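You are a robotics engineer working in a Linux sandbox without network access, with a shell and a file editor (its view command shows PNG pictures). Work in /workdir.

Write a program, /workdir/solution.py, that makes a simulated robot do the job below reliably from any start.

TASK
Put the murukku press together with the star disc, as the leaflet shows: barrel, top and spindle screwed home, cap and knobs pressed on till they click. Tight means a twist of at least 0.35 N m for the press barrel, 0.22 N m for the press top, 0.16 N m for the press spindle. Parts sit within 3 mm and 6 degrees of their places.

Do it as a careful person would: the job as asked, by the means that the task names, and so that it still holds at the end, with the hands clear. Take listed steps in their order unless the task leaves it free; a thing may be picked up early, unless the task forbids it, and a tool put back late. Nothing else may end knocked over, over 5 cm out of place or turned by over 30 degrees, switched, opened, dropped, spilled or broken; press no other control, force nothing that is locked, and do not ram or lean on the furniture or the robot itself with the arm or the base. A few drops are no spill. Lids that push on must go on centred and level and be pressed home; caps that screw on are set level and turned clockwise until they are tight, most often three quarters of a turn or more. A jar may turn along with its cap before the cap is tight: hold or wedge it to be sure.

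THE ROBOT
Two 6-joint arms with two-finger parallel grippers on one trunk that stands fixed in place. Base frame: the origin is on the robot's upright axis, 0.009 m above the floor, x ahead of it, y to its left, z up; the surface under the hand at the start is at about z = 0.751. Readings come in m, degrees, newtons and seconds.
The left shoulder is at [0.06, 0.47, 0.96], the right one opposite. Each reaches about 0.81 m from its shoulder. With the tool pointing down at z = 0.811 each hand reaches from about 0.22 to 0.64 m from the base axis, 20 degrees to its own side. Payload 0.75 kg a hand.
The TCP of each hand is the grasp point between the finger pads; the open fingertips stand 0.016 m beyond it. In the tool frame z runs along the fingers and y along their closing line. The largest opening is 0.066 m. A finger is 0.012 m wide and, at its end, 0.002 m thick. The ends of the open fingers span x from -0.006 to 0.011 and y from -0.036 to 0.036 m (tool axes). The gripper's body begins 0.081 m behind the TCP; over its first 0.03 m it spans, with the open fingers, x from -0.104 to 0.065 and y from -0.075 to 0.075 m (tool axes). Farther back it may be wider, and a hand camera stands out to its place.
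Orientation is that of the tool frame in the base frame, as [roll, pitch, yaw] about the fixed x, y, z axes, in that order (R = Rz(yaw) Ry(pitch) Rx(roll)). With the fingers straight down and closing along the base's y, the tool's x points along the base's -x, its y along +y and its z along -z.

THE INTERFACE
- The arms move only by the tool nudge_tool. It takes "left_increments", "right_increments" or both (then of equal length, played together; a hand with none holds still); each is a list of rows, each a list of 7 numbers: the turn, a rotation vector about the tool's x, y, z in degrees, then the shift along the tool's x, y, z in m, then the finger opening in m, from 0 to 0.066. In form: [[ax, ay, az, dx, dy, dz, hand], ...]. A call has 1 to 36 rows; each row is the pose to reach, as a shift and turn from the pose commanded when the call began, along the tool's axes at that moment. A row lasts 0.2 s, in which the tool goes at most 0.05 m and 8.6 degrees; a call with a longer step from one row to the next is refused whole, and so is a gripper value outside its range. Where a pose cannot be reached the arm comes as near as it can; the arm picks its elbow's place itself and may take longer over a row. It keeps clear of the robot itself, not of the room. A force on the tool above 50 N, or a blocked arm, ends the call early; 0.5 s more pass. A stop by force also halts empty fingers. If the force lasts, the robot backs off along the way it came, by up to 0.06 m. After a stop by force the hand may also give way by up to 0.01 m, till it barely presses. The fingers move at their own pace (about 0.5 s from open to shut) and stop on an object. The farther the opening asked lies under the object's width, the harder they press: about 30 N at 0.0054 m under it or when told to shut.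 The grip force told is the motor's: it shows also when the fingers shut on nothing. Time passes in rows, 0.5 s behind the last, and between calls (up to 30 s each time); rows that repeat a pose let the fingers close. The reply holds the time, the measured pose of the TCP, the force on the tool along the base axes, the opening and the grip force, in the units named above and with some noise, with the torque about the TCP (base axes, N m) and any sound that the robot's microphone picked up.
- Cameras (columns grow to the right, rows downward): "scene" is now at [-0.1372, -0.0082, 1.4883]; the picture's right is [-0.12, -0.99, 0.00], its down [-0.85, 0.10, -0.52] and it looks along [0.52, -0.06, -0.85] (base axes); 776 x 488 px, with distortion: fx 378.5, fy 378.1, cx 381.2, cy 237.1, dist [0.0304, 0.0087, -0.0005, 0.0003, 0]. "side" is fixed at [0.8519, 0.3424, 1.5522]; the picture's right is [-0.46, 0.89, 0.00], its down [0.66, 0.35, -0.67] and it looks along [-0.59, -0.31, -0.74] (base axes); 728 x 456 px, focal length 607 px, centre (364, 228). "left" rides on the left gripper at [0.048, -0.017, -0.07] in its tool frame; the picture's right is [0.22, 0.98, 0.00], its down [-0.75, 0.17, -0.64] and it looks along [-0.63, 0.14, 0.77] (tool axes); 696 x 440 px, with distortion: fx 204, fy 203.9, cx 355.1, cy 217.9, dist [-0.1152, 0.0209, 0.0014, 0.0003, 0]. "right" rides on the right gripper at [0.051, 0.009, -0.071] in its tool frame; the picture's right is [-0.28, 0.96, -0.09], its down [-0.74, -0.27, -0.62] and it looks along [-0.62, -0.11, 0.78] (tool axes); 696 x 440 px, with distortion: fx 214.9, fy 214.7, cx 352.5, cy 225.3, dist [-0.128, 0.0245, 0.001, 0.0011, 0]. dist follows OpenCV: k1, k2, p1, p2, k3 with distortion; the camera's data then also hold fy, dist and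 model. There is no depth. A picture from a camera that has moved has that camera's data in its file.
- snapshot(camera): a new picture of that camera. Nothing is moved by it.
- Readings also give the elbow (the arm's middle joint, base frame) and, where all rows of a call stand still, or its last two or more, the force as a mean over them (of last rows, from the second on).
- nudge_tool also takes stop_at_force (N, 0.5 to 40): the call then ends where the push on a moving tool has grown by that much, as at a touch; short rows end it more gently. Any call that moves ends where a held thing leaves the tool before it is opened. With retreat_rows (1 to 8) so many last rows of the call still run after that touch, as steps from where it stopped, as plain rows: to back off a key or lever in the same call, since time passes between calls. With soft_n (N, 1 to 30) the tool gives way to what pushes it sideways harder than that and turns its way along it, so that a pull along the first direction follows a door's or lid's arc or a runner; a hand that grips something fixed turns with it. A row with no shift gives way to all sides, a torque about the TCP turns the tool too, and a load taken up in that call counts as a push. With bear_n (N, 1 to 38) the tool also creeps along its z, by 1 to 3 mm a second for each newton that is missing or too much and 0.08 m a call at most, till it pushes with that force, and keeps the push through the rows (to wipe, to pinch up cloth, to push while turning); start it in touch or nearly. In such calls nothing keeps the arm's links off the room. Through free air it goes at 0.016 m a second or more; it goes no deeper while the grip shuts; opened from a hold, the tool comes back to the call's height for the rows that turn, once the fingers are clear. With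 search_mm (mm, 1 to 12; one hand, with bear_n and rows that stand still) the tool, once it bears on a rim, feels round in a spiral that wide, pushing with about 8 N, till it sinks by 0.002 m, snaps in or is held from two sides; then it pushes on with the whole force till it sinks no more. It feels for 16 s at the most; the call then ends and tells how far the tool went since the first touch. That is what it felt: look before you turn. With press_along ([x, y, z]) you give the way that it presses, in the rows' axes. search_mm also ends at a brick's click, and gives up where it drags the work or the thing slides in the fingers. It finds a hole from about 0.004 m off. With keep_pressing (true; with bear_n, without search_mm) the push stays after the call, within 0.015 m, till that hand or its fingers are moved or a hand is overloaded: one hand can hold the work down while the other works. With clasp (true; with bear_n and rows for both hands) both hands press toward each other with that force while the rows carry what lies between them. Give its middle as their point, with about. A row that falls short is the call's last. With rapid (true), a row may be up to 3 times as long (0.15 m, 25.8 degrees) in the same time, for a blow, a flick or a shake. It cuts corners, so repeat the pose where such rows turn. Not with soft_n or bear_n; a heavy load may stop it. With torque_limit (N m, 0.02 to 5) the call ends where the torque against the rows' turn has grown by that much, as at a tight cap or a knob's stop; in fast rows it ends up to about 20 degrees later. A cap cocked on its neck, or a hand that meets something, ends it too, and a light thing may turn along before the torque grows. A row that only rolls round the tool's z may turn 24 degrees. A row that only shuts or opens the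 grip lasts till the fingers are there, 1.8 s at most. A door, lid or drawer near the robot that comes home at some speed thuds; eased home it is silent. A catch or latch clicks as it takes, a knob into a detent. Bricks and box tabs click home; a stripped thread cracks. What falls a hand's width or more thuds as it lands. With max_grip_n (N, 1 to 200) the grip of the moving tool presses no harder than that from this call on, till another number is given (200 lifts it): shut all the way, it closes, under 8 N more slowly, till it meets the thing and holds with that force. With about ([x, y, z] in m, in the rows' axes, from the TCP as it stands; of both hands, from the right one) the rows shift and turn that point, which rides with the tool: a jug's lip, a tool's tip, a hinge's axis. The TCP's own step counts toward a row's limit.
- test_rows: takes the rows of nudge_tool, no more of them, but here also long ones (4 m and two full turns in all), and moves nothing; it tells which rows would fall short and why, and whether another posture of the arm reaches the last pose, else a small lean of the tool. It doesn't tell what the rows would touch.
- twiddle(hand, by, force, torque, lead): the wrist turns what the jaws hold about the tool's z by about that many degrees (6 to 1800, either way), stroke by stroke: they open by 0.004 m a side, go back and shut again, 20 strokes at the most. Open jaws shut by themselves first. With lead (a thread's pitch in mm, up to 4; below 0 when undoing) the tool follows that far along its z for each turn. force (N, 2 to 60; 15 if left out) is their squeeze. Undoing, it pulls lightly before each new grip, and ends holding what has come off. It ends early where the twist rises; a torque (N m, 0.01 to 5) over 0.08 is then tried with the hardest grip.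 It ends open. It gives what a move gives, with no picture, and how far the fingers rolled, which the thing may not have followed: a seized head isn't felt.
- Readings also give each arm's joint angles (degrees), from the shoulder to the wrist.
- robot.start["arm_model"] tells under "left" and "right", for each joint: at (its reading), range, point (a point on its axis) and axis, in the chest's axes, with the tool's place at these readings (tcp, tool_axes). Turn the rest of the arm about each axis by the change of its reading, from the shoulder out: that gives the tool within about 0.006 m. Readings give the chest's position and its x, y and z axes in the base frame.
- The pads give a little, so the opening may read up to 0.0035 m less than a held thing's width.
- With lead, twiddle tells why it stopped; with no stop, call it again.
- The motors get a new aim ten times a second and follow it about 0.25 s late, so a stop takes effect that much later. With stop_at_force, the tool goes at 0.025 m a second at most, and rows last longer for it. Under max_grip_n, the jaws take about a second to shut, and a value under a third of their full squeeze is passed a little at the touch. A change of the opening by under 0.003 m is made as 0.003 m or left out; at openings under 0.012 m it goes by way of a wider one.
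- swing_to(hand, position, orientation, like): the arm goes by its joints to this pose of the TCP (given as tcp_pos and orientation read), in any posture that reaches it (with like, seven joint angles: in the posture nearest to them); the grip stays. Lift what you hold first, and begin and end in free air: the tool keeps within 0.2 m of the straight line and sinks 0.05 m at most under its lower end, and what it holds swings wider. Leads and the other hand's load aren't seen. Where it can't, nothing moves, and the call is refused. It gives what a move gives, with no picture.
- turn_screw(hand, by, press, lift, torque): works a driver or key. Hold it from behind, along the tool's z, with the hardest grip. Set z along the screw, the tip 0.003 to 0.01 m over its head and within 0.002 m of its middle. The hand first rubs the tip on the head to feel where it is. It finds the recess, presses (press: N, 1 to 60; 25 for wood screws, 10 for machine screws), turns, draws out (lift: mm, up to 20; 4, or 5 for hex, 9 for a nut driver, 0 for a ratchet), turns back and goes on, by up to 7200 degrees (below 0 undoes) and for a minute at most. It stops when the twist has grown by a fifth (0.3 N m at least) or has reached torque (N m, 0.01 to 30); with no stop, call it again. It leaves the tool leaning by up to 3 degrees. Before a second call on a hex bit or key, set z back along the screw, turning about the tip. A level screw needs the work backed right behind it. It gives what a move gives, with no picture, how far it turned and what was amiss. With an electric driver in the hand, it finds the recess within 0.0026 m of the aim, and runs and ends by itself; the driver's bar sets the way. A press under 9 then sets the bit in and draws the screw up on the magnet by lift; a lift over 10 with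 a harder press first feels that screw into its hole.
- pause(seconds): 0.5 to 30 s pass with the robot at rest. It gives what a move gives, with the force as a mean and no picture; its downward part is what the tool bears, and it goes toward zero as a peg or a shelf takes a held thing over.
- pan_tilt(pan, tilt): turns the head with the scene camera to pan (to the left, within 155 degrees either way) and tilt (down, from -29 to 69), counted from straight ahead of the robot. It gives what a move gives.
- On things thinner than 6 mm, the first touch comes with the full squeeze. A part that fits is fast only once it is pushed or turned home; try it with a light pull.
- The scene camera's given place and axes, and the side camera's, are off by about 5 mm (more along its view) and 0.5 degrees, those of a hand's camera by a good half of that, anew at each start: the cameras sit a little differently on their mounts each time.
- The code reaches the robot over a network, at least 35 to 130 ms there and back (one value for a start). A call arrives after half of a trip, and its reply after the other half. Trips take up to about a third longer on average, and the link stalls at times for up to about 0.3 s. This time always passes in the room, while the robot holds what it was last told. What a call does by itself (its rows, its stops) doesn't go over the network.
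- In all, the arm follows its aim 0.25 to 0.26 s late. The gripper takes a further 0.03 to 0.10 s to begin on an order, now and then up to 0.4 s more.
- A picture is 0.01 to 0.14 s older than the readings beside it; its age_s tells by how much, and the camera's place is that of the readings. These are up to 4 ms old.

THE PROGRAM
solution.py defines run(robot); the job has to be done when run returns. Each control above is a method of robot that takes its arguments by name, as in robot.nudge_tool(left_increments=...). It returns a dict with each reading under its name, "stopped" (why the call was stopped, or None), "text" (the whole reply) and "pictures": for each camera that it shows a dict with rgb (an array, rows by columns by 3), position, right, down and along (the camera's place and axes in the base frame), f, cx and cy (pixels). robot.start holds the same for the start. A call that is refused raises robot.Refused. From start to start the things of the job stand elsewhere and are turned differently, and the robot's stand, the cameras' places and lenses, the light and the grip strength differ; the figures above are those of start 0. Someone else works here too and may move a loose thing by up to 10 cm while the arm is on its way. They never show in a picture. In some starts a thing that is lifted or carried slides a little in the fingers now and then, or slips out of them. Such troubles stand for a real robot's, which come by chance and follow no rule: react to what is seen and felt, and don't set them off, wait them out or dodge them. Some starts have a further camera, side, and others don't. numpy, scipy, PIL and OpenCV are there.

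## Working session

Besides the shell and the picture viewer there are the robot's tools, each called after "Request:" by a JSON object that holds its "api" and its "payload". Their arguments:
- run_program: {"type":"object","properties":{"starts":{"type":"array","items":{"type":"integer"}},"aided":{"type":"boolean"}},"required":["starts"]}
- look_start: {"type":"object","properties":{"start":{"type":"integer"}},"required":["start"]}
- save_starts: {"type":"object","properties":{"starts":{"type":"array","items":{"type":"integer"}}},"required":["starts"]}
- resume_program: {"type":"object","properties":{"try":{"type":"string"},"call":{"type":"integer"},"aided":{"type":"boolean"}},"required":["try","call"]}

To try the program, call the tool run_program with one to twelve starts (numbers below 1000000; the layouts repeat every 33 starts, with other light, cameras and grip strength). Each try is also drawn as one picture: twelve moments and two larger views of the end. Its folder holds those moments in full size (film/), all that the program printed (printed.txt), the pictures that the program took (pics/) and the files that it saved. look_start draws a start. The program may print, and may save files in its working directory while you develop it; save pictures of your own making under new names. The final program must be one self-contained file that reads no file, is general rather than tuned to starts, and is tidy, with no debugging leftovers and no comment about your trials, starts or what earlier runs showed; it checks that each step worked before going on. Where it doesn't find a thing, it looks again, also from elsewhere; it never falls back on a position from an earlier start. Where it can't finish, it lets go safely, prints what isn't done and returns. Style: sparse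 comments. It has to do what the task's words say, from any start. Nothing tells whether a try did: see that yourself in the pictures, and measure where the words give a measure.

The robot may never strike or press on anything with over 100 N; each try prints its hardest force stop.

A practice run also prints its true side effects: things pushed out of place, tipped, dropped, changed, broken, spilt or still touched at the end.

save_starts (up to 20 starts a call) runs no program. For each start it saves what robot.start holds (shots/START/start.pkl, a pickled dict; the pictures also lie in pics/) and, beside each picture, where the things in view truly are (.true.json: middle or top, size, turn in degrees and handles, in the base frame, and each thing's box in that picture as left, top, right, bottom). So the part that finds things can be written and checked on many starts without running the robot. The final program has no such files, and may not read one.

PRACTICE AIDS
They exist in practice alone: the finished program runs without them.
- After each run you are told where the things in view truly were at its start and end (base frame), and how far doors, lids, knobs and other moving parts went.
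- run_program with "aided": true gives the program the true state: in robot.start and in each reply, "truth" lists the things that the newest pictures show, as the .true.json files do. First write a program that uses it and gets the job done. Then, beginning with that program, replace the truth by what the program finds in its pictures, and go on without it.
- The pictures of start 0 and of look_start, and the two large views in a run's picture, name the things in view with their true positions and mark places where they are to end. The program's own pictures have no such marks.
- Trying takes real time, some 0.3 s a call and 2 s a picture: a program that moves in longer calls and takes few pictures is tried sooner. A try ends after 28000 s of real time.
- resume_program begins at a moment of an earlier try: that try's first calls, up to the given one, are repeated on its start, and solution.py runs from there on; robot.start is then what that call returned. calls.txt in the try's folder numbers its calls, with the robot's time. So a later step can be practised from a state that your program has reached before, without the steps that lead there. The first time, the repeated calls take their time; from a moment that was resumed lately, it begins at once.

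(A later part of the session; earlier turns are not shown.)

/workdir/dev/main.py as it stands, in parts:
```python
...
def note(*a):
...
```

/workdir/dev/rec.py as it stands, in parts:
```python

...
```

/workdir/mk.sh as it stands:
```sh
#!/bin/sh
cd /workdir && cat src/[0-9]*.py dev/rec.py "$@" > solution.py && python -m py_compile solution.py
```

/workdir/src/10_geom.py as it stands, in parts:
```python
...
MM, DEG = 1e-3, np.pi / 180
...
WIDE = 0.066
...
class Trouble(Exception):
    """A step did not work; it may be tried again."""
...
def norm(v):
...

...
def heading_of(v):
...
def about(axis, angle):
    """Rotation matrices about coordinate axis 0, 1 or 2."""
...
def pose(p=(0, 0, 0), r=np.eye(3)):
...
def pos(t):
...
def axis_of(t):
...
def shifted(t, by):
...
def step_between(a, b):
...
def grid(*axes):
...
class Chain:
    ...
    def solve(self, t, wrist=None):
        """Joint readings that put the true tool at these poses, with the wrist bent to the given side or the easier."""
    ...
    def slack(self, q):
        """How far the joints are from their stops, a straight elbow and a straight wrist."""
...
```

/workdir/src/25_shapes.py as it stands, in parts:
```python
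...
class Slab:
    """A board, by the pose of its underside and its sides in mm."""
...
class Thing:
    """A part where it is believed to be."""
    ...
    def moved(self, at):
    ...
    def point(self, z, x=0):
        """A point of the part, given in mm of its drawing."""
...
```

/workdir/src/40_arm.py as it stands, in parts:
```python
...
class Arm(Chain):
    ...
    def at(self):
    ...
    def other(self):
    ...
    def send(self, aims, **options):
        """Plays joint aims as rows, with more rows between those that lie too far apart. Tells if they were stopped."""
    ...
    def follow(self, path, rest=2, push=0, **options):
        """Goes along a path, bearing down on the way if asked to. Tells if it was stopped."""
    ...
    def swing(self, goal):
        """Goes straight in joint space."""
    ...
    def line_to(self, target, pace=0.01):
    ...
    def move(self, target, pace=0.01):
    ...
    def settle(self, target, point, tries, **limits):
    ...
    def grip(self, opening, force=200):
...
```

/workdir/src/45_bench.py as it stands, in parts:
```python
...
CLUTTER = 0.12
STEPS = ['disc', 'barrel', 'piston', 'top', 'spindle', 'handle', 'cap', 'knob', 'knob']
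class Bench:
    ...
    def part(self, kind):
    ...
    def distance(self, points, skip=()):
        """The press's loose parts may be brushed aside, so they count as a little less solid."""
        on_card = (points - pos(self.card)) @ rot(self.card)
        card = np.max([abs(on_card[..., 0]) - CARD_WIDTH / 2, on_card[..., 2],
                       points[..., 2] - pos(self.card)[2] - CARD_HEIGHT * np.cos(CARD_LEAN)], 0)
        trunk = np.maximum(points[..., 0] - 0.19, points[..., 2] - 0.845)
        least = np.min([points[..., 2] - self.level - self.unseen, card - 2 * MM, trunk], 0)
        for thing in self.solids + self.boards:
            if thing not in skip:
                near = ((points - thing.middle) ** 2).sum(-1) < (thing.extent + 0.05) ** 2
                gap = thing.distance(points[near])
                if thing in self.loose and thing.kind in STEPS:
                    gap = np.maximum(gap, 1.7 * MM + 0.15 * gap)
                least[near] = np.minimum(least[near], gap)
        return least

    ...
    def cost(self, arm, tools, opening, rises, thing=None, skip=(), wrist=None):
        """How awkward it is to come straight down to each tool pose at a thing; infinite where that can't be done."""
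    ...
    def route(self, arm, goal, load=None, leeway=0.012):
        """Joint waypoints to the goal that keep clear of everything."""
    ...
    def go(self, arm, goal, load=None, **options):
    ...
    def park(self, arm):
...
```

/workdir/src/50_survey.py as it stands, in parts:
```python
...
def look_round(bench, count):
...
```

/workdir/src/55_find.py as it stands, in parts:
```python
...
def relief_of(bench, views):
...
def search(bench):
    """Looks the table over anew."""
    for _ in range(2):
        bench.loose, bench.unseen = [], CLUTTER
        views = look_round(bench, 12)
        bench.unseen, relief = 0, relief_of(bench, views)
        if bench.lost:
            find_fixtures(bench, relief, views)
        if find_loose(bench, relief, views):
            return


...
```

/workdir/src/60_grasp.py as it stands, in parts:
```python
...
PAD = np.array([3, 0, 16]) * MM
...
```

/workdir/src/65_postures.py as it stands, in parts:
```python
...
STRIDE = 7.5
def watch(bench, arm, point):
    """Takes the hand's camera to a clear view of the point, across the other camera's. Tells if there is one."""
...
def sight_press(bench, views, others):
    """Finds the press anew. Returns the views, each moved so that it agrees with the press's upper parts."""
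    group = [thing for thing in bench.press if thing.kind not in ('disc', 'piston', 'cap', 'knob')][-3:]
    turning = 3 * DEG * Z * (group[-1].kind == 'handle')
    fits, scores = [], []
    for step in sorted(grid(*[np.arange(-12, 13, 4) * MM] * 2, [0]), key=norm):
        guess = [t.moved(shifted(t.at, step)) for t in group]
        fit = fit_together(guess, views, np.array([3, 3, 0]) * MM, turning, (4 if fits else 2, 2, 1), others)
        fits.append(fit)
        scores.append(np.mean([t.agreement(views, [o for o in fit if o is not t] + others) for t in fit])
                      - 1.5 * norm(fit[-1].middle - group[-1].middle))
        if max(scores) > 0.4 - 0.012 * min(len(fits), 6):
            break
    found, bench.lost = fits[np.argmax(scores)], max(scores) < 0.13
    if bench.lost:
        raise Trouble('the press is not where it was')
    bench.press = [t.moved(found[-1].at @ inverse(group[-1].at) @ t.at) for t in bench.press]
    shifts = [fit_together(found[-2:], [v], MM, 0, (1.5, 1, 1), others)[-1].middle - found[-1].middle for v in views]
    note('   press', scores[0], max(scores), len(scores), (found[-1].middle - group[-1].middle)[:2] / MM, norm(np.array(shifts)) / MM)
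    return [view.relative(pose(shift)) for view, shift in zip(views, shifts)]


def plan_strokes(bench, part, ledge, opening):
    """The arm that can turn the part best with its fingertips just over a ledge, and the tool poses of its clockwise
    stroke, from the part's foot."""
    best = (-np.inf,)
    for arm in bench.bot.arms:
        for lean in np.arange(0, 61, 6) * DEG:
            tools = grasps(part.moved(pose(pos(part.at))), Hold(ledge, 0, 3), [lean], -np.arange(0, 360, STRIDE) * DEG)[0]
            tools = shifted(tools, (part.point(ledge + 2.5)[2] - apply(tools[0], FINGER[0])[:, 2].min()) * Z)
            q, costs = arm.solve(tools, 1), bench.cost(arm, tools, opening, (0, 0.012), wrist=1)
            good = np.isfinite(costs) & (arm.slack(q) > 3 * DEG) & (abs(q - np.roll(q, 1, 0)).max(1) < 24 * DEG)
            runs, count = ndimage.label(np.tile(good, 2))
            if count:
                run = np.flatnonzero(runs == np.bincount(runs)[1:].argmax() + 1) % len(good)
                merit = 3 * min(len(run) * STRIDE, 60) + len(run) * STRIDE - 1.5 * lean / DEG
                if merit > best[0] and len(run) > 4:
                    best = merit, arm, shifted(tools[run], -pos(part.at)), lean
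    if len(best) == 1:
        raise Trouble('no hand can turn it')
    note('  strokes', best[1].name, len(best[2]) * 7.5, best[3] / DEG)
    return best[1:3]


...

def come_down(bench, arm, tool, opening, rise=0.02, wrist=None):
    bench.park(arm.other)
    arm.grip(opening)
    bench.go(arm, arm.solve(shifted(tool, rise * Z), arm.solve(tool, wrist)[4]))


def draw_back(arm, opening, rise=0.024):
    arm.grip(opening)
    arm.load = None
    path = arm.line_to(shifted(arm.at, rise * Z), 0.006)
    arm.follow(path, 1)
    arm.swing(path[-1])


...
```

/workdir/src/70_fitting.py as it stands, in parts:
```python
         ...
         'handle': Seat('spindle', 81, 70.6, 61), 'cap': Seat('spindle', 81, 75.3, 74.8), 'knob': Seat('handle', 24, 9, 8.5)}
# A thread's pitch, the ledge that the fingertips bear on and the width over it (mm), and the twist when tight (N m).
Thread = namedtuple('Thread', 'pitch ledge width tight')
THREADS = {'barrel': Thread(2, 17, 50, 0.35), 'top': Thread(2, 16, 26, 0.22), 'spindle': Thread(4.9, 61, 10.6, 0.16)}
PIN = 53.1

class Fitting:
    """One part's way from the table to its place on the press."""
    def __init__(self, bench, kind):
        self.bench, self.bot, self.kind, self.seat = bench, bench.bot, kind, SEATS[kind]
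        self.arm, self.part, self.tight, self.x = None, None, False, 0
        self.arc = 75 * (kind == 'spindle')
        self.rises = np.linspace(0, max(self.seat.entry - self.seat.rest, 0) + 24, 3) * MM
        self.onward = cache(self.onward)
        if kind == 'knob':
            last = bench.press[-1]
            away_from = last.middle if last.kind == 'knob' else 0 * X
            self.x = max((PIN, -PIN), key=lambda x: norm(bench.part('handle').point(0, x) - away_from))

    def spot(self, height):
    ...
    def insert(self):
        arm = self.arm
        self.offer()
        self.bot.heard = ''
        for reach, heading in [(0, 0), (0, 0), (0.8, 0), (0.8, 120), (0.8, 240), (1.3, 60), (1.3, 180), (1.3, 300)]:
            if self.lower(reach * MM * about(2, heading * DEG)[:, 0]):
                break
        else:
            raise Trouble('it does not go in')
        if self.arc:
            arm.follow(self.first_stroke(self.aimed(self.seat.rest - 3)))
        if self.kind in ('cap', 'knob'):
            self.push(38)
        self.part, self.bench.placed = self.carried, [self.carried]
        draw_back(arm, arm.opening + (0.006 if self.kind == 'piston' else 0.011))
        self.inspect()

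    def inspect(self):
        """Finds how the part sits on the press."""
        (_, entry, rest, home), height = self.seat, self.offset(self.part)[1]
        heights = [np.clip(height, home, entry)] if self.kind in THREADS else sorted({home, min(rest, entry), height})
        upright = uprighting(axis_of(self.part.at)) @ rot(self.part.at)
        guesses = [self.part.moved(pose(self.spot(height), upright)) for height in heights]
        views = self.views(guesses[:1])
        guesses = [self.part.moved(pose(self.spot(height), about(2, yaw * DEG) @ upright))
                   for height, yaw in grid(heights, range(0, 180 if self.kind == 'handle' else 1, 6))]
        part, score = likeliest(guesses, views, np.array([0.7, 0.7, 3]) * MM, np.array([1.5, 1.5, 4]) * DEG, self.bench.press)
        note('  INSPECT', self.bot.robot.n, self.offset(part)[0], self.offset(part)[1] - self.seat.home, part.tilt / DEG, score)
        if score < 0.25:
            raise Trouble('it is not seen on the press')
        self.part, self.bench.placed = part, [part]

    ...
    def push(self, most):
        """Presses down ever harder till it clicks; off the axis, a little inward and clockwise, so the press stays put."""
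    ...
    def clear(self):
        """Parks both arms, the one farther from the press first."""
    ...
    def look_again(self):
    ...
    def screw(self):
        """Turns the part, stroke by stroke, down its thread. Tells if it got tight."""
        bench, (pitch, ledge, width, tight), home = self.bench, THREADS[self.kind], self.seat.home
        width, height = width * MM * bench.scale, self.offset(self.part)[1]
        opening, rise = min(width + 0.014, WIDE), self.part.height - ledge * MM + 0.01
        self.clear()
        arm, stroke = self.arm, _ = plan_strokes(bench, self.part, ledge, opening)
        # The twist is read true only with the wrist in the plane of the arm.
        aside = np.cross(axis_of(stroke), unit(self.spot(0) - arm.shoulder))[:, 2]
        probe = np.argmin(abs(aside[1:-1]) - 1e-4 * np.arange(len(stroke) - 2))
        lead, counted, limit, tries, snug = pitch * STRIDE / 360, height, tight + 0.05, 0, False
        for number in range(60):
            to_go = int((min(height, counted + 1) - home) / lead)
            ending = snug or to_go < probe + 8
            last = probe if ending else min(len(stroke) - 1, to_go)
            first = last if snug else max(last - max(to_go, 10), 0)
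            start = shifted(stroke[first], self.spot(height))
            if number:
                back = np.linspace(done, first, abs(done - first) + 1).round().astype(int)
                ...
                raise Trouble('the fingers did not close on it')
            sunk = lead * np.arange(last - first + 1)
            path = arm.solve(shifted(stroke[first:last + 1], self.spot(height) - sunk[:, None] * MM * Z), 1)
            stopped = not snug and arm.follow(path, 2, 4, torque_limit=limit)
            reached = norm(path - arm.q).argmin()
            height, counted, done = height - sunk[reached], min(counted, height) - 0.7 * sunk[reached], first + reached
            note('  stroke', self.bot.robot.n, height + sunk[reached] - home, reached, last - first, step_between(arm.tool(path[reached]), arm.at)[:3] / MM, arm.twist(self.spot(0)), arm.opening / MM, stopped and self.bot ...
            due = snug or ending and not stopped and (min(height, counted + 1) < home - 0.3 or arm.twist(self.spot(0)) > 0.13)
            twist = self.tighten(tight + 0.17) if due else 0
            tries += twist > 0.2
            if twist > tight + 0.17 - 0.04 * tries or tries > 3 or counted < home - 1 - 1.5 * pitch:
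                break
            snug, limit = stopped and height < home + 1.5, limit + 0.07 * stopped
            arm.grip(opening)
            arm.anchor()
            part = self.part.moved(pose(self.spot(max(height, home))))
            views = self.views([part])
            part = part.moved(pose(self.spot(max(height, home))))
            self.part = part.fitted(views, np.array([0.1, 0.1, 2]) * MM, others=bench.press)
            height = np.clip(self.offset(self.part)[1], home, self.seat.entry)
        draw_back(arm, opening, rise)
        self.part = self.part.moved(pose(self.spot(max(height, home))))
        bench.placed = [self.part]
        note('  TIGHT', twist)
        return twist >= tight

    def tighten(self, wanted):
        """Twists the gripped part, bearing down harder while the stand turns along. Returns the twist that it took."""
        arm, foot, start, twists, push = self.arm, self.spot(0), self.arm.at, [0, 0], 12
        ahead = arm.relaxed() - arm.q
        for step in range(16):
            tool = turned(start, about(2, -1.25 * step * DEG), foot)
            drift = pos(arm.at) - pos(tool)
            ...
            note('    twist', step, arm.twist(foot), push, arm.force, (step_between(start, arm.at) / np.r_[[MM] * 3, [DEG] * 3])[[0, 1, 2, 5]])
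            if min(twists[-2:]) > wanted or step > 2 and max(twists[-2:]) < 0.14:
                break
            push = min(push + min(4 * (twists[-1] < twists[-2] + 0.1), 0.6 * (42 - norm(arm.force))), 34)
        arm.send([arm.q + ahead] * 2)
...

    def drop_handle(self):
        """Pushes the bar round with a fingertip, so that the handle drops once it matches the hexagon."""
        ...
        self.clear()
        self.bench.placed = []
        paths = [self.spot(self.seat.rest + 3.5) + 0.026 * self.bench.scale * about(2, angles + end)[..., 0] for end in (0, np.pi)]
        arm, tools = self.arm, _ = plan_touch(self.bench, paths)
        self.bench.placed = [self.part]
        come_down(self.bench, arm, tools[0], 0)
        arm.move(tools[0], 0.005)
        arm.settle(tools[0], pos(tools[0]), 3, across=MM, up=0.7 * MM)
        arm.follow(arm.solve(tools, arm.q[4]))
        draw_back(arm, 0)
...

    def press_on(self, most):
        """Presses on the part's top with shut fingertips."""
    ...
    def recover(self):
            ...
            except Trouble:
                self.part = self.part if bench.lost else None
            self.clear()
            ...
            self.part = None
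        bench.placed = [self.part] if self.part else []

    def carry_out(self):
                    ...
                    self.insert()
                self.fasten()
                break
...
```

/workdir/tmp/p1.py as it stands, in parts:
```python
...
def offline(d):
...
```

```bash
cd /workdir && cat > tmp/e3.py <<'EOF'
from tmp.ed import *
sub('70', """# A thread's pitch, the ledge that the fingertips bear on and the width over it (mm), and the twist when tight (N m).
Thread = namedtuple('Thread', 'pitch ledge width tight')
THREADS = {'barrel': Thread(2, 17, 50, 0.35), 'top': Thread(2, 16, 26, 0.22), 'spindle': Thread(4.9, 61, 10.6, 0.16)}
""", """# A thread's pitch, the height over which the part is gripped and its width there (mm), the twist when tight (N m), and
# how hard the hand can bear down (N): on the barrel and the top the fingertips find a ledge, on the spindle none.
Thread = namedtuple('Thread', 'pitch ledge width tight push')
THREADS = {'barrel': Thread(2, 17, 50, 0.35, 34), 'top': Thread(2, 16, 26, 0.22, 34), 'spindle': Thread(4.9, 50.5, 22, 0.16, 12)}
""")
sub('70', "bench, (pitch, ledge, width, tight), home", "bench, (pitch, ledge, width, tight, push), home")
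sub('70', "self.tighten(tight + 0.17) if due", "self.tighten(tight + 0.17, push) if due")
sub('70', "tries += twist > 0.2\n", "tries += twist > min(tight - 0.03, 0.2)\n")
sub('70', "def tighten(self, wanted):", "def tighten(self, wanted, most):")
sub('70', "self.arm.at, [0, 0], 12", "self.arm.at, [0, 0], most / 3")
sub('70', "step > 2 and max(twists[-2:]) < 0.14:", "step > 3 and max(twists[-3:]) < 0.12:")
sub('70', "push = min(push + min(4 * (twists[-1] < twists[-2] + 0.1), 0.6 * (42 - norm(arm.force))), 34)",
          "push = min(push + min(most / 8 * (twists[-1] < twists[-2] + 0.1), 0.6 * (38 - norm(arm.force))), most)")
sub('70', """        self.arm, self.part, self.tight, self.x = None, None, False, 0
""", """        self.arm, self.part, self.twist, self.x = None, None, None, 0
""")
sub('70', """            last = bench.press[-1]
            away_from = last.middle if last.kind == 'knob' else 0 * X
""", """            away_from = next((t.middle for t in bench.press if t.kind == 'knob'), 0 * X)
""")
sub('70', '''        """Turns the part, stroke by stroke, down its thread. Tells if it got tight."""''', '''        """Turns the part, stroke by stroke, down its thread. Returns the twist that it took in the end."""''')
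sub('70', "        return twist >= tight\n", "        return best\n")
sub('70', """            tries += twist > min(tight - 0.03, 0.2)
            if twist > tight + 0.17 - 0.04 * tries""", """            best, tries = max(best, twist), tries + (twist > min(tight - 0.03, 0.2))
            if twist > tight + 0.17 - 0.04 * tries""")
sub('70', "lead, counted, limit, tries, snug = pitch * STRIDE / 360, height, tight + 0.05, 0, False",
          "lead, counted, limit, best, tries, snug = pitch * STRIDE / 360, height, tight + 0.05, 0, 0, False")
sub('70', """        if self.kind in ('cap', 'knob'):
            self.push(38)
""", """        if self.kind == 'cap':
            self.push(38)
""")
sub('70', "        if score < 0.25:\n", "        if score < (0.25 if self.kind in ('barrel', 'top') else 0.16):\n")
fun('70', 'fasten', '''
    def pinch(self):
        """Squeezes the knob onto the bar between the fingers; a push from above would lever the cap off."""
        self.clear()
        arm, tool = self.arm, _ = plan_pinch(self.bench, (self.spot(0) + self.part.point(31)) / 2)
        arm.grip(WIDE)
        self.bench.go(arm, arm.solve(tool @ pose(-0.035 * Z), arm.solve(tool)[4]))
        arm.move(tool)
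        arm.settle(tool, pos(tool), 3, across=0.8 * MM, up=MM)
        arm.grip(0)
        arm.send([arm.aim] * 4)
        note('  pinch', arm.name, step_between(tool, arm.at)[:3] / MM, arm.opening / MM / self.bench.scale, self.bot.heard)
        draw_back(arm, WIDE, 0.035)
        self.look_again()

    def fasten(self, attempt):
        if self.kind in THREADS:
            if not self.home or (self.twist or 0) < THREADS[self.kind].tight:
                self.twist = self.screw()
                self.look_again()
            if self.twist < THREADS[self.kind].tight:
                raise Trouble('it is not tight')
        elif self.kind == 'handle' and not self.home:
            self.drop_handle()
        elif self.kind in ('cap', 'knob') and 'snap' not in self.bot.heard:
            if self.kind == 'knob' and attempt % 3 < 2:
                self.pinch()
            else:
                self.press_on(40)
            if 'snap' not in self.bot.heard:
                raise Trouble('it did not click')
        elif not self.home:
            self.press_on(6)
        if not self.home:
            raise Trouble('it does not sit in its place')
''')
sub('70', "self.fasten()", "self.fasten(attempt)")
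sub('70', "self.part = self.part if bench.lost else None", "self.part = self.part if bench.lost or self.twist else None")
sub('70', """        bench.placed = [self.part] if self.part else []
""", """        bench.placed = [self.part] if self.part else []
""")
sub('70', """        self.bench.placed = []
        self.clear()
""", """        self.bench.placed = []
        self.clear()
        if self.kind == 'knob' and 'pop' in self.bot.heard:
            cap = Fitting(self.bench, 'cap')
            cap.part, self.bot.heard = self.bench.part('cap'), ''
            self.bench.press.remove(cap.part)
            cap.carry_out()
""")
sub('70', "self.arm, self.part, self.twist, self.x = None, None, None, 0", "self.arm, self.part, self.twist, self.x = None, None, 0, 0")
sub('70', "(self.twist or 0) <", "self.twist <")
sub('65', "def come_down(", '''def plan_pinch(bench, point):
    """An arm and a level tool pose with one fingertip over this point and the other under it."""
    heading, roll = grid(np.arange(0, 360, 10), [-90, 90]).T * DEG
    r = about(2, heading) @ about(1, 90 * DEG) @ about(2, roll)
    tools = pose(point - r @ (PAD - 1.5 * MM * Z), r)
    costs = np.array([sum(bench.cost(arm, tools @ pose(-back * Z), WIDE, [0], wrist=arm.solve(tools)[:, 4])
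                          for back in (0, 0.015, 0.035)) for arm in bench.bot.arms])
    if not np.isfinite(costs.min()):
        raise Trouble('no hand can squeeze it on')
    side, k = np.unravel_index(costs.argmin(), costs.shape)
    return bench.bot.arms[side], tools[k]


def come_down(''')
fun('65', 'draw_back', '''
def draw_back(arm, opening, far=0.024):
    """Lets go and lifts the hand, or backs it out if one finger lies under the other."""
    arm.grip(opening)
    arm.load = None
    path = arm.line_to(shifted(arm.at, far * (Z if abs(arm.at[2, 1]) < 0.9 else -axis_of(arm.at))), 0.006)
    arm.follow(path, 1)
    arm.swing(path[-1])
''')
sub('65', "if max(scores) > 0.4 - 0.012 * min(len(fits), 6):", "if max(scores) > np.interp(len(fits), [1, 5, 21], [0.39, 0.32, 0.26]):")
sub('55', """        bench.loose, bench.unseen = [], CLUTTER
        views = look_round(bench, 12)
        bench.unseen, relief = 0, relief_of(bench, views)
""", """        bench.loose, bench.unseen = [], CLUTTER
        views = look_round(bench, 12)
        bench.unseen, relief = 0, relief_of(bench, views)
""")
sub('45', """        for thing in self.solids + self.boards:
""", """        unsure = [Slab(stand.at, [130, 130, 225]) for stand in self.press[:1] if self.unseen]
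        for thing in self.solids + self.boards + unsure:
""")
EOF
./py tmp/e3.py && ./mk.sh dev/main.py && cat tmp/p1.py
```

```text
from lib import *
class FR:
    Refused=KeyError; n=0
    def __init__(s,st): s.start=st
def offline(d):
    L=readlog('runs/026_start%s'%d); st=L[0][3]
    for c,p in st['pictures'].items(): p['rgb']=cv2.imread(p['file'])[...,::-1]
    bot=Bot(FR(st)); b=Bench(bot); E=pickle.load(open('runs/026_start%s/cal.pkl'%d,'rb'))[3]
    for a in bot.arms:
        a.errors=E[a.name]; a.q=a.parked
        def sw(g,a=a): a.q=g
        a.swing=sw; a.grip=lambda o,a=a:st.__setitem__(a.name+'_opening',o)
    b.level,b.scale,b.card,b.front,(P,Lo),B=pickle.load(open('tmp/b%s.pkl'%d,'rb')); b.unseen=0
    b.press=[Thing(*t) for t in P]; b.loose=[Thing(*t) for t in Lo]; b.boards=[Slab(*x) for x in B]
    star=[t for t in truth_of(int(d)) if t['name']=='star disc'][0]['centre']
    for t in b.loose:
        if t.kind=='disc' and norm(t.middle-star)>.02: t.kind='spare disc'
    return b
if __name__=='__main__':
  for d in sys.argv[1:]:
    np.random.seed(int(d))
    b=offline(d); o=[]; t0=time.process_time()
    for kind in STEPS:
        f=Fitting(b,kind); things=[t for t in b.loose if t.kind==kind]; g=min((plan_grasp(b,t,f.onward) for t in things),key=lambda g:g.cost); x=''; th=g.thing or things[0]
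        if g.cost>18:
            c,first,rest=min((plan_shift(b,t,f.onward) for t in things),key=lambda p:p[0]); x='[%.0f>shift %.0f]'%(g.cost,c)
            if c+6<g.cost: b.loose.remove(first.thing); b.loose.append(rest); g=plan_grasp(b,rest,f.onward); th=rest
        if g.arm:
            a=f.arm=g.arm; G=inverse(g.thing.at)@g.tool; lean=np.arctan2(-G[2,0],-G[2,2])/DEG; NOTES.clear()
            try:
                a.grip(g.opening+.01); b.go(a,a.solve(shifted(g.tool,.045*Z),a.solve(g.tool)[4])); b.loose.remove(th); a.load=th.moved(inverse(G)); a.hold=g.hold; a.grip(opening_for(th,g.hold,0))
                tool=place_for(b,a,pose(f.spot(f.seat.rest)),f.rises,f.arc); b.go(a,a.solve(shifted(tool,f.rises[-1]*Z),a.solve(tool)[4]),a.load); a.plans=list(f.first_stroke(tool)); b.placed=[a.load.moved(a.at@a.load.at),a.load.moved(tool@a.load.at)]
                w=watch(b,a.other,f.spot(f.seat.entry+8)); x+='' if w else ' NOWATCH'
                if f.arc: x+=' a%d'%len(a.plans)
                b.placed=[]; f.clear()
                if kind in THREADS:
                    p=Thing(kind,pose(f.spot(f.seat.rest)),b.scale); b.placed=[p]; plan_strokes(b,p,THREADS[kind].ledge,min(THREADS[kind].width*b.scale*MM+.014,WIDE)); x+=' s%d/%d'%NOTES[-1][2:]
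            except Trouble as e: x+=' !!%s'%e
            x+=''.join(' R%d'%n[1] for n in NOTES if n[0]=='   route')
            for a2 in b.bot.arms: a2.q=a2.parked; a2.plans=[]
            o.append('%s %.0f %s%d h%d o%d%s'%(kind[:3],g.cost,a.name[0],round(lean),HOLDS[kind].index(g.hold),round((g.opening-opening_for(th,g.hold,0))/MM),x))
        else: o.append(kind+' NONE'+x)
        b.placed=[]
        if th in b.loose: b.loose.remove(th)
        b.press.append(Thing(kind,pose(f.spot(f.seat.home),about(2,np.random.rand()*6)),b.scale))
    print(d,'%.0fs'%(time.process_time()-t0),' | '.join(o),flush=True)
```

```bash
cd /workdir && cat > tmp/p2.py <<'EOF'
from tmp.p1 import *
for st in map(int,sys.argv[1:]):
    b=offline('17'); c=[t for t in truth_of(st) if t['name']=='press stand'][0]['centre']; sh=(np.array(c)-b.press[0].middle)*[1,1,0]
    b.press=[b.press[0].moved(shifted(b.press[0].at,sh))]; b.card=shifted(b.card,sh); b.loose=[t.moved(shifted(t.at,sh)) for t in b.loose if t.kind not in STEPS]
    for kind in STEPS[:7]:
        f=Fitting(b,kind)
        if kind=='spindle':
            p=Thing(kind,pose(f.spot(f.seat.rest)),b.scale); b.placed=[p]; plan_strokes(b,p,50.5,.036); x=NOTES[-1][1:]; b.placed=[]
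        b.press.append(Thing(kind,pose(f.spot(f.seat.home)),b.scale))
    o=[]
    for yaw in range(0,360,45):
        h=b.press[6]=b.press[6].moved(pose(pos(b.press[6].at),about(2,yaw*DEG)))
        k=Thing('knob',pose(h.point(10,PIN)),b.scale); b.placed=[k,Thing('knob',pose(h.point(8.5,-PIN)),b.scale)]; NOTES.clear()
        try:
            a,tool=plan_pinch(b,(h.point(0,PIN)+k.point(31))/2); a.grip(WIDE); q=a.solve(tool@pose(-.035*Z),a.solve(tool)[4]); n=len(b.route(a,q)); a.q=q; w=watch(b,a.other,h.point(24,PIN)); b.park(a.other); b.park(a)
            o.append('%s%d s%d n%d%s%s'%(a.name[0],heading_of(axis_of(tool))/DEG,a.slack(q)/DEG,n,'' if w else ' NOWATCH',''.join(' R%d'%n[1] for n in NOTES if n[0]=='   route')))
        except Trouble as e: o.append('!!%s'%e)
    print(st,c[:2],x[0],x[1],round(x[2]),' | '.join(o),flush=True)
EOF
(./py tmp/p2.py 0 9 2 & ./py tmp/p2.py 16 10 6; wait)
```

```text
16 [0.539, -0.042] right 120.0 48 r59 s31 n1 | l-30 s29 n1 | l-59 s35 n1 | r29 s37 n1 | r59 s41 n1 | r59 s44 n1 | r20 s41 n2 | r20 s37 n1
0 [0.413, -0.03] right 142.5 12 r70 s42 n1 | l-69 s41 n3 | l-69 s42 n2 | l-40 s42 n1 | r70 s41 n1 | r10 s43 n2 | r59 s39 n1 | r59 s43 n1
10 [0.508, 0.048] left 112.5 30 l-59 s35 n1 | l-59 s39 n1 | l-19 s43 n2 | l-59 s42 n1 | l-30 s44 n1 | l-30 s41 n1 | r29 s37 n1 | r59 s32 n1
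9 [0.47, -0.009] right 127.5 42 r59 s36 n1 | l-59 s39 n2 | l-30 s43 n1 | l-30 s43 n2 | r70 s44 n1 | r29 s42 n2 | r29 s43 n2 | r59 s40 n1
6 [0.423, 0.034] left 150.0 18 l-69 s41 n3 | l-59 s43 n2 | l-59 s40 n2 | l-10 s43 n2 | l-40 s40 n2 | l-40 s44 n2 | r70 s44 n1 | r70 s40 n1
2 [0.43, 0.033] left 142.5 18 l-69 s40 n3 | l-59 s43 n2 | l-40 s40 n1 | l-10 s42 n2 | l-40 s41 n2 | r70 s44 n1 | r70 s44 n1 | r70 s40 n1
```

Request:
{"api": "run_program", "payload": {"starts": [6,16], "aided": true}}

```text
start 6: the program ran to its end; ended at 1934 s after 1299 calls; force stops 4, the hardest at 50 N; side effects: none; picture: runs/037_start6/film.png
truly, at the start (base frame, m): press stand middle [0.423, 0.034, 0.793], turned -95.0 degrees; star disc middle [0.373, 0.252, 0.772], turned 77.0 degrees; press piston middle [0.491, 0.217, 0.798], turned 92.0 degrees; cross handle middle [0.42, -0.31, 0.774], turned 94.0 degrees; press barrel middle [0.5, 0.3, 0.8], turned 1.0 degrees; press top middle [0.453, 0.168, 0.778], turned -162.0 degrees; press spindle middle [0.314, -0.15, 0.771], turned -139.0 degrees; spindle cap middle [0.31, 0.224, 0.76], turned 15.0 degrees; wooden knob middle [0.516, -0.275, 0.766], turned 159.0 degrees; wooden knob middle [0.281, -0.304, 0.766], turned -144.0 degrees; spindle board middle [0.392, -0.187, 0.773], turned -96.0 degrees; ribbon disc middle [0.369, 0.167, 0.772], turned -95.0 degrees; murukku leaflet middle [0.617, 0.128, 0.887], turned -95.0 degrees; disc board middle [0.429, 0.243, 0.762], turned -95.0 degrees; pinhole disc middle [0.383, 0.328, 0.772], turned -95.0 degrees; big kneading bowl middle [0.741, -0.196, 0.811], turned -95.0 degrees
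truly, at the end (base frame, m): press stand middle [0.411, 0.051, 0.793], turned -141.0 degrees; star disc middle [0.41, 0.052, 0.82], turned -107.0 degrees; press piston middle [0.411, 0.051, 0.858], turned 102.0 degrees; cross handle middle [0.411, 0.052, 0.969], turned 64.0 degrees; press barrel middle [0.411, 0.051, 0.859], turned -105.0 degrees; press top middle [0.411, 0.051, 0.901], turned -100.0 degrees; press spindle middle [0.411, 0.051, 0.935], turned 4.0 degrees; spindle cap middle [0.411, 0.052, 0.975], turned 139.0 degrees; wooden knob middle [0.388, 0.004, 0.981], turned 131.0 degrees; wooden knob middle [0.435, 0.1, 0.981], turned 82.0 degrees; pinhole disc middle [0.383, 0.332, 0.772], turned -95.0 degrees; bottle cap middle [0.521, -0.49, 0.772], turned -13.0 degrees; press lever middle [0.534, 0.685, 0.822], turned to -0.0 degrees (shut 0.0, open 140.0); press plate middle [0.499, 0.691, 0.788], turned to -0.0 degrees (shut 0.0, open 112.0); puri press middle [0.499, 0.693, 0.788], turned -102.0 degrees; disc board middle [0.429, 0.247, 0.762], turned -95.0 degrees
truly, parts that move: press lever turns from 0 (shut) to 140 (open) degrees: -0 at the start, -0 to -0 on the way, -0 at the end; press plate turns from 0 (shut) to 112 (open) degrees: -0 at the start, -0 to -0 on the way, -0 at the end
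barrel: the fingers did not close on it
spindle: stopped in row 6 (right hand): the held thing left the tool; the commanded pose is now the measured one
cap: it did not click
cap: it did not click
cap: it did not click
cap: it did not click

start 16: the program ran to its end; ended at 2104 s after 1577 calls; force stops 0; side effects: mp spindle on the floor; picture: runs/037_start16/film.png
truly, at the start (base frame, m): press stand middle [0.539, -0.042, 0.808], turned -80.0 degrees; star disc middle [0.438, 0.151, 0.787], turned -50.0 degrees; press piston middle [0.53, 0.158, 0.814], turned 91.0 degrees; cross handle middle [0.672, -0.276, 0.789], turned 137.0 degrees; press barrel middle [0.478, 0.315, 0.795], turned 131.0 degrees; press top middle [0.556, 0.094, 0.793], turned -175.0 degrees; press spindle middle [0.479, -0.273, 0.782], turned 114.0 degrees; spindle cap middle [0.43, -0.079, 0.774], turned 117.0 degrees; wooden knob middle [0.501, -0.185, 0.788], turned -4.0 degrees; wooden knob middle [0.539, -0.402, 0.78], turned 29.0 degrees; ribbon disc middle [0.456, 0.076, 0.787], turned -78.0 degrees; pinhole disc middle [0.423, 0.233, 0.787], turned -78.0 degrees; spindle board middle [0.581, -0.262, 0.788], turned -88.0 degrees; disc board middle [0.489, 0.165, 0.777], turned -78.0 degrees
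truly, at the end (base frame, m): press stand middle [0.52, -0.071, 0.808], turned -143.0 degrees; star disc middle [0.521, -0.07, 0.836], turned -66.0 degrees; press piston middle [0.519, -0.071, 0.875], turned 115.0 degrees; cross handle middle [0.672, -0.276, 0.789], turned 137.0 degrees; press barrel middle [0.52, -0.071, 0.876], turned 32.0 degrees; press top middle [0.52, -0.071, 0.92], turned 65.0 degrees; press spindle middle [0.104, -1.009, 0.018], turned 129.0 degrees; spindle cap middle [0.43, -0.079, 0.774], turned 117.0 degrees; wooden knob middle [0.189, -0.032, 0.058], turned 64.0 degrees; wooden knob middle [0.539, -0.402, 0.78], turned 29.0 degrees; press lever middle [0.439, 0.644, 0.835], turned to -0.0 degrees (shut 0.0, open 140.0); press plate middle [0.411, 0.624, 0.801], turned to -0.0 degrees (shut 0.0, open 112.0); puri press middle [0.41, 0.624, 0.802], turned -56.0 degrees; pinhole disc middle [0.423, 0.233, 0.787], turned -78.0 degrees
truly, parts that move: press lever turns from 0 (shut) to 140 (open) degrees: -0 at the start, -0 to -0 on the way, -0 at the end; press plate turns from 0 (shut) to 112 (open) degrees: -0 at the start, -0 to -0 on the way, -0 at the end
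top: stopped (left hand): the held thing left the tool; the commanded pose is now the measured one
spindle: it is not seen in the fingers
spindle: it is not to be seen
spindle: it is not to be seen
spindle: it is not to be seen
spindle: it is not to be seen
spindle: it is not to be seen
spindle: it is not to be seen
```

```bash
cd /workdir; ./show 037_start6 'likeliest\|   at \|   grip\|watch\|fits\|down\|   press\|twist\|  load\|settled\|push' | sed 's/stopped in row/row/' | cut -c1-130
```

```text
## /workdir/runs/037_start6/out.txt
MARK survey 92 clock 123 real 137
==== disc
 grasp 1.1 left (1.2 47.5 3.5) 10 False
 INSPECT 124 0.417 -0.401 1.91 0.739 T [ 1 0 27] y-61 t0 S [423 34] y-95
MARK disc 128 clock 171 real 191
==== barrel
 grasp 0.231 left (48 50 9) 40 False
 INSPECT 181 0.268 5.97 0.229 0.397 T [ 0 0 72] y-52 t0 S [424 34] y-95
 strokes left 330 0
 stroke 194 5.97 43 43 [-0.8 0.7 -0.9] 0.0965 48.2 False T [ 0 0 70] y-15 t0 S [424 35] y-98
TROUBLE 203 the fingers did not close on it T [ 0 0 70] y-23 t0 S [424 35] y-99
 route -4.1
 INSPECT 220 0.295 4.63 0.351 0.413 T [ 0 0 70] y-23 t0 S [424 35] y-99
 strokes left 330 0
 stroke 230 4.63 43 43 [-0.4 0.7 -0.2] 0.117 48.2 False T [ 0 0 69] y15 t0 S [425 37] y-102
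 stroke 238 2.35 43 43 [-1.5 0.8 -0.8] 0.0717 49.3 False T [ 0 0 67] y52 t0 S [424 39] y-104
 stroke 244 0.578 13 13 [-0.1 -0.6 0.4] 0.0848 49.9 False T [ 0 0 66] y-46 t0 S [424 39] y-105
 stroke 253 0 10 10 [-0.5 0.5 -0. ] 0.0889 48.4 False T [ 0 0 66] y-120 t0 S [424 40] y-165
 TIGHT 0.542 T [ 0 0 66] y-126 t0 S [424 40] y-166
 INSPECT 271 0.205 0.0928 0.525 0.525 T [ 0 0 66] y-126 t0 S [424 40] y-166
MARK barrel 275 clock 415 real 438
==== piston
 grasp 0.33 left (65 20 6) 10 False
 INSPECT 318 0.118 0.791 0.267 0.551 T [ 0 -1 65] y78 t0 S [424 41] y-166
MARK piston 321 clock 471 real 512
==== top
 grasp 0.236 left (27 26 4) 20 False
 INSPECT 366 0.292 6.13 0.762 0.51 T [ 0 0 114] y-121 t0 S [425 40] y-166
 strokes left 330 0
 stroke 375 6.13 43 43 [-0.9 0.5 0.4] 0.0508 24.8 False T [ 0 0 112] y-88 t0 S [424 41] y-167
 stroke 384 4.32 43 43 [-1. 0.4 -0.8] 0.0765 23.9 False T [ 0 0 111] y-52 t0 S [425 42] y-168
 stroke 392 2.74 43 43 [-0.8 -0.3 -0.8] 0.0776 23.9 False T [ 0 0 109] y-7 t0 S [425 43] y-168
 stroke 398 0.856 20 20 [ 0.2 1.4 -0.3] 0.0506 25.4 False T [ 0 0 108] y-158 t0 S [426 45] y147
 stroke 406 0.16 10 10 [ 0.4 1. -1.2] 0.142 23.8 False T [ 0 0 108] y144 t0 S [425 48] y89
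 TIGHT 0.435 T [ 0 0 108] y130 t0 S [424 48] y88
 INSPECT 430 0.402 0.316 0.558 0.529 T [ 0 0 108] y130 t0 S [424 48] y88
MARK top 434 clock 681 real 912
==== spindle
 grasp 0.518 right (55 22 4) 40 False
 grasp 0.563 right (55 22 4) 40 False
TROUBLE 450 row 6 (right hand): the held thing left the tool; the commanded pose is now the measured one T [-112 -201 -22] y130 t7
 grasp 0.578 right (55 22 4) 40 False
 INSPECT 577 0.0932 19.8 1.1 0.435 T [ 0 0 161] y173 t0 S [425 48] y87
 strokes left 158 12
 stroke 590 19.8 20 20 [-0.3 -0.7 0.4] -0.0169 21.1 False T [ 0 0 159] y25 t0 S [425 48] y87
 stroke 597 17.5 20 20 [-0.2 -0.7 0.6] 0.0535 20.9 False T [ 0 0 157] y-125 t0 S [425 49] y87
 stroke 606 15.5 20 20 [-0.7 -0.8 1.7] 0.0677 21.1 False T [ 0 0 155] y82 t0 S [424 49] y87
 stroke 613 13.4 20 20 [-1.9 -0.2 -1.3] 0.0573 21.1 False T [ 0 0 153] y-66 t0 S [422 50] y86
 stroke 619 12.1 20 20 [-1.5 -0.6 0.8] 0.0455 20.9 False T [ 1 0 151] y144 t0 S [421 50] y85
 stroke 625 9.32 20 20 [-0.8 -0.4 -1.1] 0.0221 21.1 False T [ 0 0 149] y-7 t0 S [421 51] y85
 stroke 633 7.14 20 20 [-1.3 -0.4 -0.2] -0.0132 21.1 False T [ 0 0 147] y-156 t0 S [420 51] y84
 stroke 641 5.13 20 20 [-0.4 -1.8 -0.4] 0.0755 21.1 False T [ 0 0 145] y54 t0 S [419 51] y84
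 stroke 648 3.06 20 20 [-1.4 -1.2 -0.7] 0.0113 21.1 False T [ 0 0 142] y-98 t0 S [418 51] y84
 stroke 657 0.971 9 9 [-0.6 0.6 0.4] 0.121 21.1 False T [ 0 0 142] y-133 t0 S [418 50] y79
 stroke 666 0.309 9 9 [0.1 0.6 0.7] 0.176 21.1 False T [ 0 0 142] y-176 t0 S [417 52] y36
 stroke 690 0.281 9 9 [-1.4 1. 0.2] 0.146 21.1 False T [ 0 0 142] y117 t0 S [415 53] y-29
 stroke 716 0.266 9 9 [-0.7 0.6 -0. ] 0.191 21.1 False T [ 0 0 142] y59 t0 S [413 54] y-86
 stroke 740 0.215 9 9 [-1.9 1.2 -1. ] 0.203 21.1 False T [ 0 0 142] y6 t0 S [410 55] y-139
 TIGHT 0.258 T [ 0 0 142] y3 t0 S [409 57] y-141
 INSPECT 766 0.168 0.715 0.54 0.361 T [ 0 0 142] y3 t0 S [409 57] y-141
MARK spindle 771 clock 1205 real 1850
==== handle
 grasp 0.684 right (7.5 21.8 3) 30 False
 INSPECT 806 0.278 -0.298 1.9 0.483 T [ 0 0 176] y61 t0 S [409 57] y-141
MARK handle 810 clock 1266 real 1942
==== cap
 grasp 0.957 left (7 17.6 3) 20 False
 INSPECT 857 0.148 -0.135 0.578 0.479 T [ 0 0 184] y141 t0 S [410 55] y-141
 INSPECT 889 0.49 0.112 0.313 0.542 T [ 1 -1 184] y140 t0 S [410 55] y-141
TROUBLE 889 it did not click T [ 1 -1 184] y140 t0 S [410 55] y-141
 INSPECT 905 0.32 0.144 0.281 0.363 T [ 1 -1 184] y140 t0 S [410 55] y-141
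 INSPECT 939 0.513 -0.12 0.415 0.511 T [ 0 0 184] y140 t0 S [411 53] y-141
TROUBLE 939 it did not click T [ 0 0 184] y140 t0 S [411 53] y-141
 route -2.03
 INSPECT 955 0.379 0.224 0.184 0.371 T [ 0 0 184] y140 t0 S [411 53] y-141
 INSPECT 984 0.757 0.0418 0.511 0.535 T [ 0 0 184] y139 t0 S [412 52] y-141
TROUBLE 984 it did not click T [ 0 0 184] y139 t0 S [412 52] y-141
 route -2.18
 INSPECT 1000 0.374 0.244 0.621 0.363 T [ 0 0 184] y139 t0 S [412 52] y-141
 INSPECT 1034 0.605 0.116 0.482 0.518 T [ 0 0 184] y139 t0 S [412 52] y-141
TROUBLE 1034 it did not click T [ 0 0 184] y139 t0 S [412 52] y-141
 route -2.1
 INSPECT 1050 0.302 0.0685 0.455 0.371 T [ 0 0 184] y139 t0 S [412 52] y-141
 INSPECT 1082 0.318 -1.34 0.815 0.63 T [ 0 0 182] y139 t0 S [411 52] y-141
MARK cap 1086 clock 1638 real 2483
==== knob
 grasp 3.2 right (20.5 22.8 5) 90 False
 grasp 4.67 right (20.5 22.8 5) 90 False
 INSPECT 1136 0.465 1.41 0.868 0.586 T [ 24 48 189] y82 t0 S [411 52] y-141
 pinch left [-0.1 -0.2 -0.6] 38.3 snap
 INSPECT 1153 0.567 0.147 0.359 0.668 T [ 24 47 188] y82 t0 S [411 52] y-141
MARK knob 1156 clock 1742 real 2619
==== knob
 grasp 1.81 right (20.5 22.8 5) 90 False
 INSPECT 1278 0.7 1.25 1.13 0.689 T [-23 -48 189] y131 t0 S [411 51] y-141
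 pinch right [ 0.4 0.7 -0. ] 38.1 snap
 INSPECT 1295 0.258 0.0157 0.627 0.595 T [-23 -47 188] y131 t0 S [411 51] y-141
MARK knob 1299 clock 1933 real 2857
ALL DONE
```

```bash
cd /workdir && ./show 037_start16 'likeliest\|   at \|watch\|fits\|down\|   press\|twist\|settled\|push\|stroke ' | awk '/==== top/{p=1} p' | cut -c1-150 | head -40; ./py tmp/tr.py 037_start16 1 1600 spindle 'wooden knob' | head -30
```

```text
==== top
 grasp 0.913 left (27 26 4) 50 False
 grip 0.166
TROUBLE 352 stopped (left hand): the held thing left the tool; the commanded pose is now the measured one T [ 25 148 -15] y-177 t0 S [527 -61] y-143
bottle cap 0.438
 grasp 0.919 left (27 26 4) 50 False
 grip 0.166
 load 452 [ 1.5 -1.1 23.1] 1.65 T [ 0 -2 146] y126 t0 S [527 -61] y-143
 load 455 [ 0.8 -1.5 11.2] 1.02 T [ 0 -1 135] y126 t2 S [527 -61] y-143
 load 466 [ 0.9 0.8 -6. ] 1.03 T [ 0 0 118] y127 t0 S [527 -61] y-143
 INSPECT 472 0.726 6.25 1.04 0.356 T [ 0 0 118] y127 t0 S [527 -61] y-143
 strokes right 120 30
 TIGHT 0.418 T [ 0 0 112] y65 t0 S [520 -71] y-143
 INSPECT 575 0.472 -0.0849 0.171 0.46 T [ 0 0 112] y65 t0 S [520 -71] y-143
MARK top 578 clock 863 real 1148
==== spindle
 grasp 2.47 right (55 22 4) 80 False
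 grip 0.125
 load 598 [ 9.2 23.4 32.1] 25.4 T [ 1 1 192] y-42 t5 S [520 -71] y-143
 load 609 [ 0.9 1.4 24.2] 1.82 T [ -2 -6 191] y-40 t20 S [520 -71] y-143
 load 612 [-0. 1.5 9.2] 0.602 T [ -3 -7 176] y-41 t18 S [520 -71] y-143
 load 624 [ 1. -1.9 -5.9] 1.46 T [ -3 -10 161] y-42 t17 S [520 -71] y-143
TROUBLE 624 it is not seen in the fingers T [ -3 -10 161] y-42 t17 S [520 -71] y-143
 INSPECT 641 0.452 17.2 0.227 -0.00966 T [-416 -938 -790] y129 t84 S [520 -71] y-143
spindle 0.163
spindle 0.318
TROUBLE 796 it is not to be seen T [-416 -938 -790] y129 t84 S [520 -71] y-143
spindle 0.208
bottle cap 0.33
spindle 0.0156
TROUBLE 951 it is not to be seen T [-416 -938 -790] y129 t84 S [520 -71] y-143
spindle 0.232
spindle 0.217
TROUBLE 1108 it is not to be seen T [-416 -938 -790] y129 t84 S [520 -71] y-143
bottle cap 0.496
spindle 0.169
bottle cap 0.52
spindle 0.252
TROUBLE 1263 it is not to be seen T [-416 -938 -790] y129 t84 S [520 -71] y-143
spindle 0.126
1 swing left press spindle [ 479. -273.  782.] y 114.0 t 96
1 swing left wooden knob [ 501. -185.  788.] y -4.0 t 90
1 swing left wooden knob [ 539. -402.  780.] y 29.0 t 82
588 nudge right press spindle [ 478. -273.  825.] y 114.0 t 96
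590 nudge right press spindle [ 595. -133.  999.] y -64.0 t 65
591 nudge right press spindle [ 519.  -70. 1059.] y -41.0 t 5
592 swing right press spindle [ 521.  -70. 1001.] y -41.0 t 5
602 nudge right press spindle [ 517.  -77. 1059.] y -40.0 t 20
603 swing right press spindle [ 518.  -76. 1001.] y -40.0 t 20
604 nudge left_ press spindle [518. -76. 999.] y -40.0 t 20
610 nudge right press spindle [517. -78. 984.] y -41.0 t 18
613 nudge right press spindle [517. -80. 979.] y -41.0 t 18
614 nudge right press spindle [516. -79. 976.] y -41.0 t 17
616 nudge right press spindle [517. -80. 978.] y -41.0 t 17
620 nudge right press spindle [517. -80. 976.] y -41.0 t 16
621 nudge right press spindle [516. -81. 973.] y -41.0 t 17
622 nudge right press spindle [517. -80. 969.] y -42.0 t 17
628 nudge right press spindle [ 450. -401.  763.] y 147.0 t 28
628 nudge right wooden knob [ 431. -156.  780.] y -20.0 t 84
629 nudge right press spindle [ 148. -886.   21.] y 103.0 t 86
629 nudge right wooden knob [153. -80.  61.] y 144.0 t 110
630 swing right press spindle [  -50. -1099.    18.] y -95.0 t 84
630 swing right wooden knob [189. -33.  58.] y 64.0 t 90
631 swing right press spindle [  75. -984.   18.] y -32.0 t 84
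632 swing left press spindle [  104. -1009.    18.] y 129.0 t 84
```

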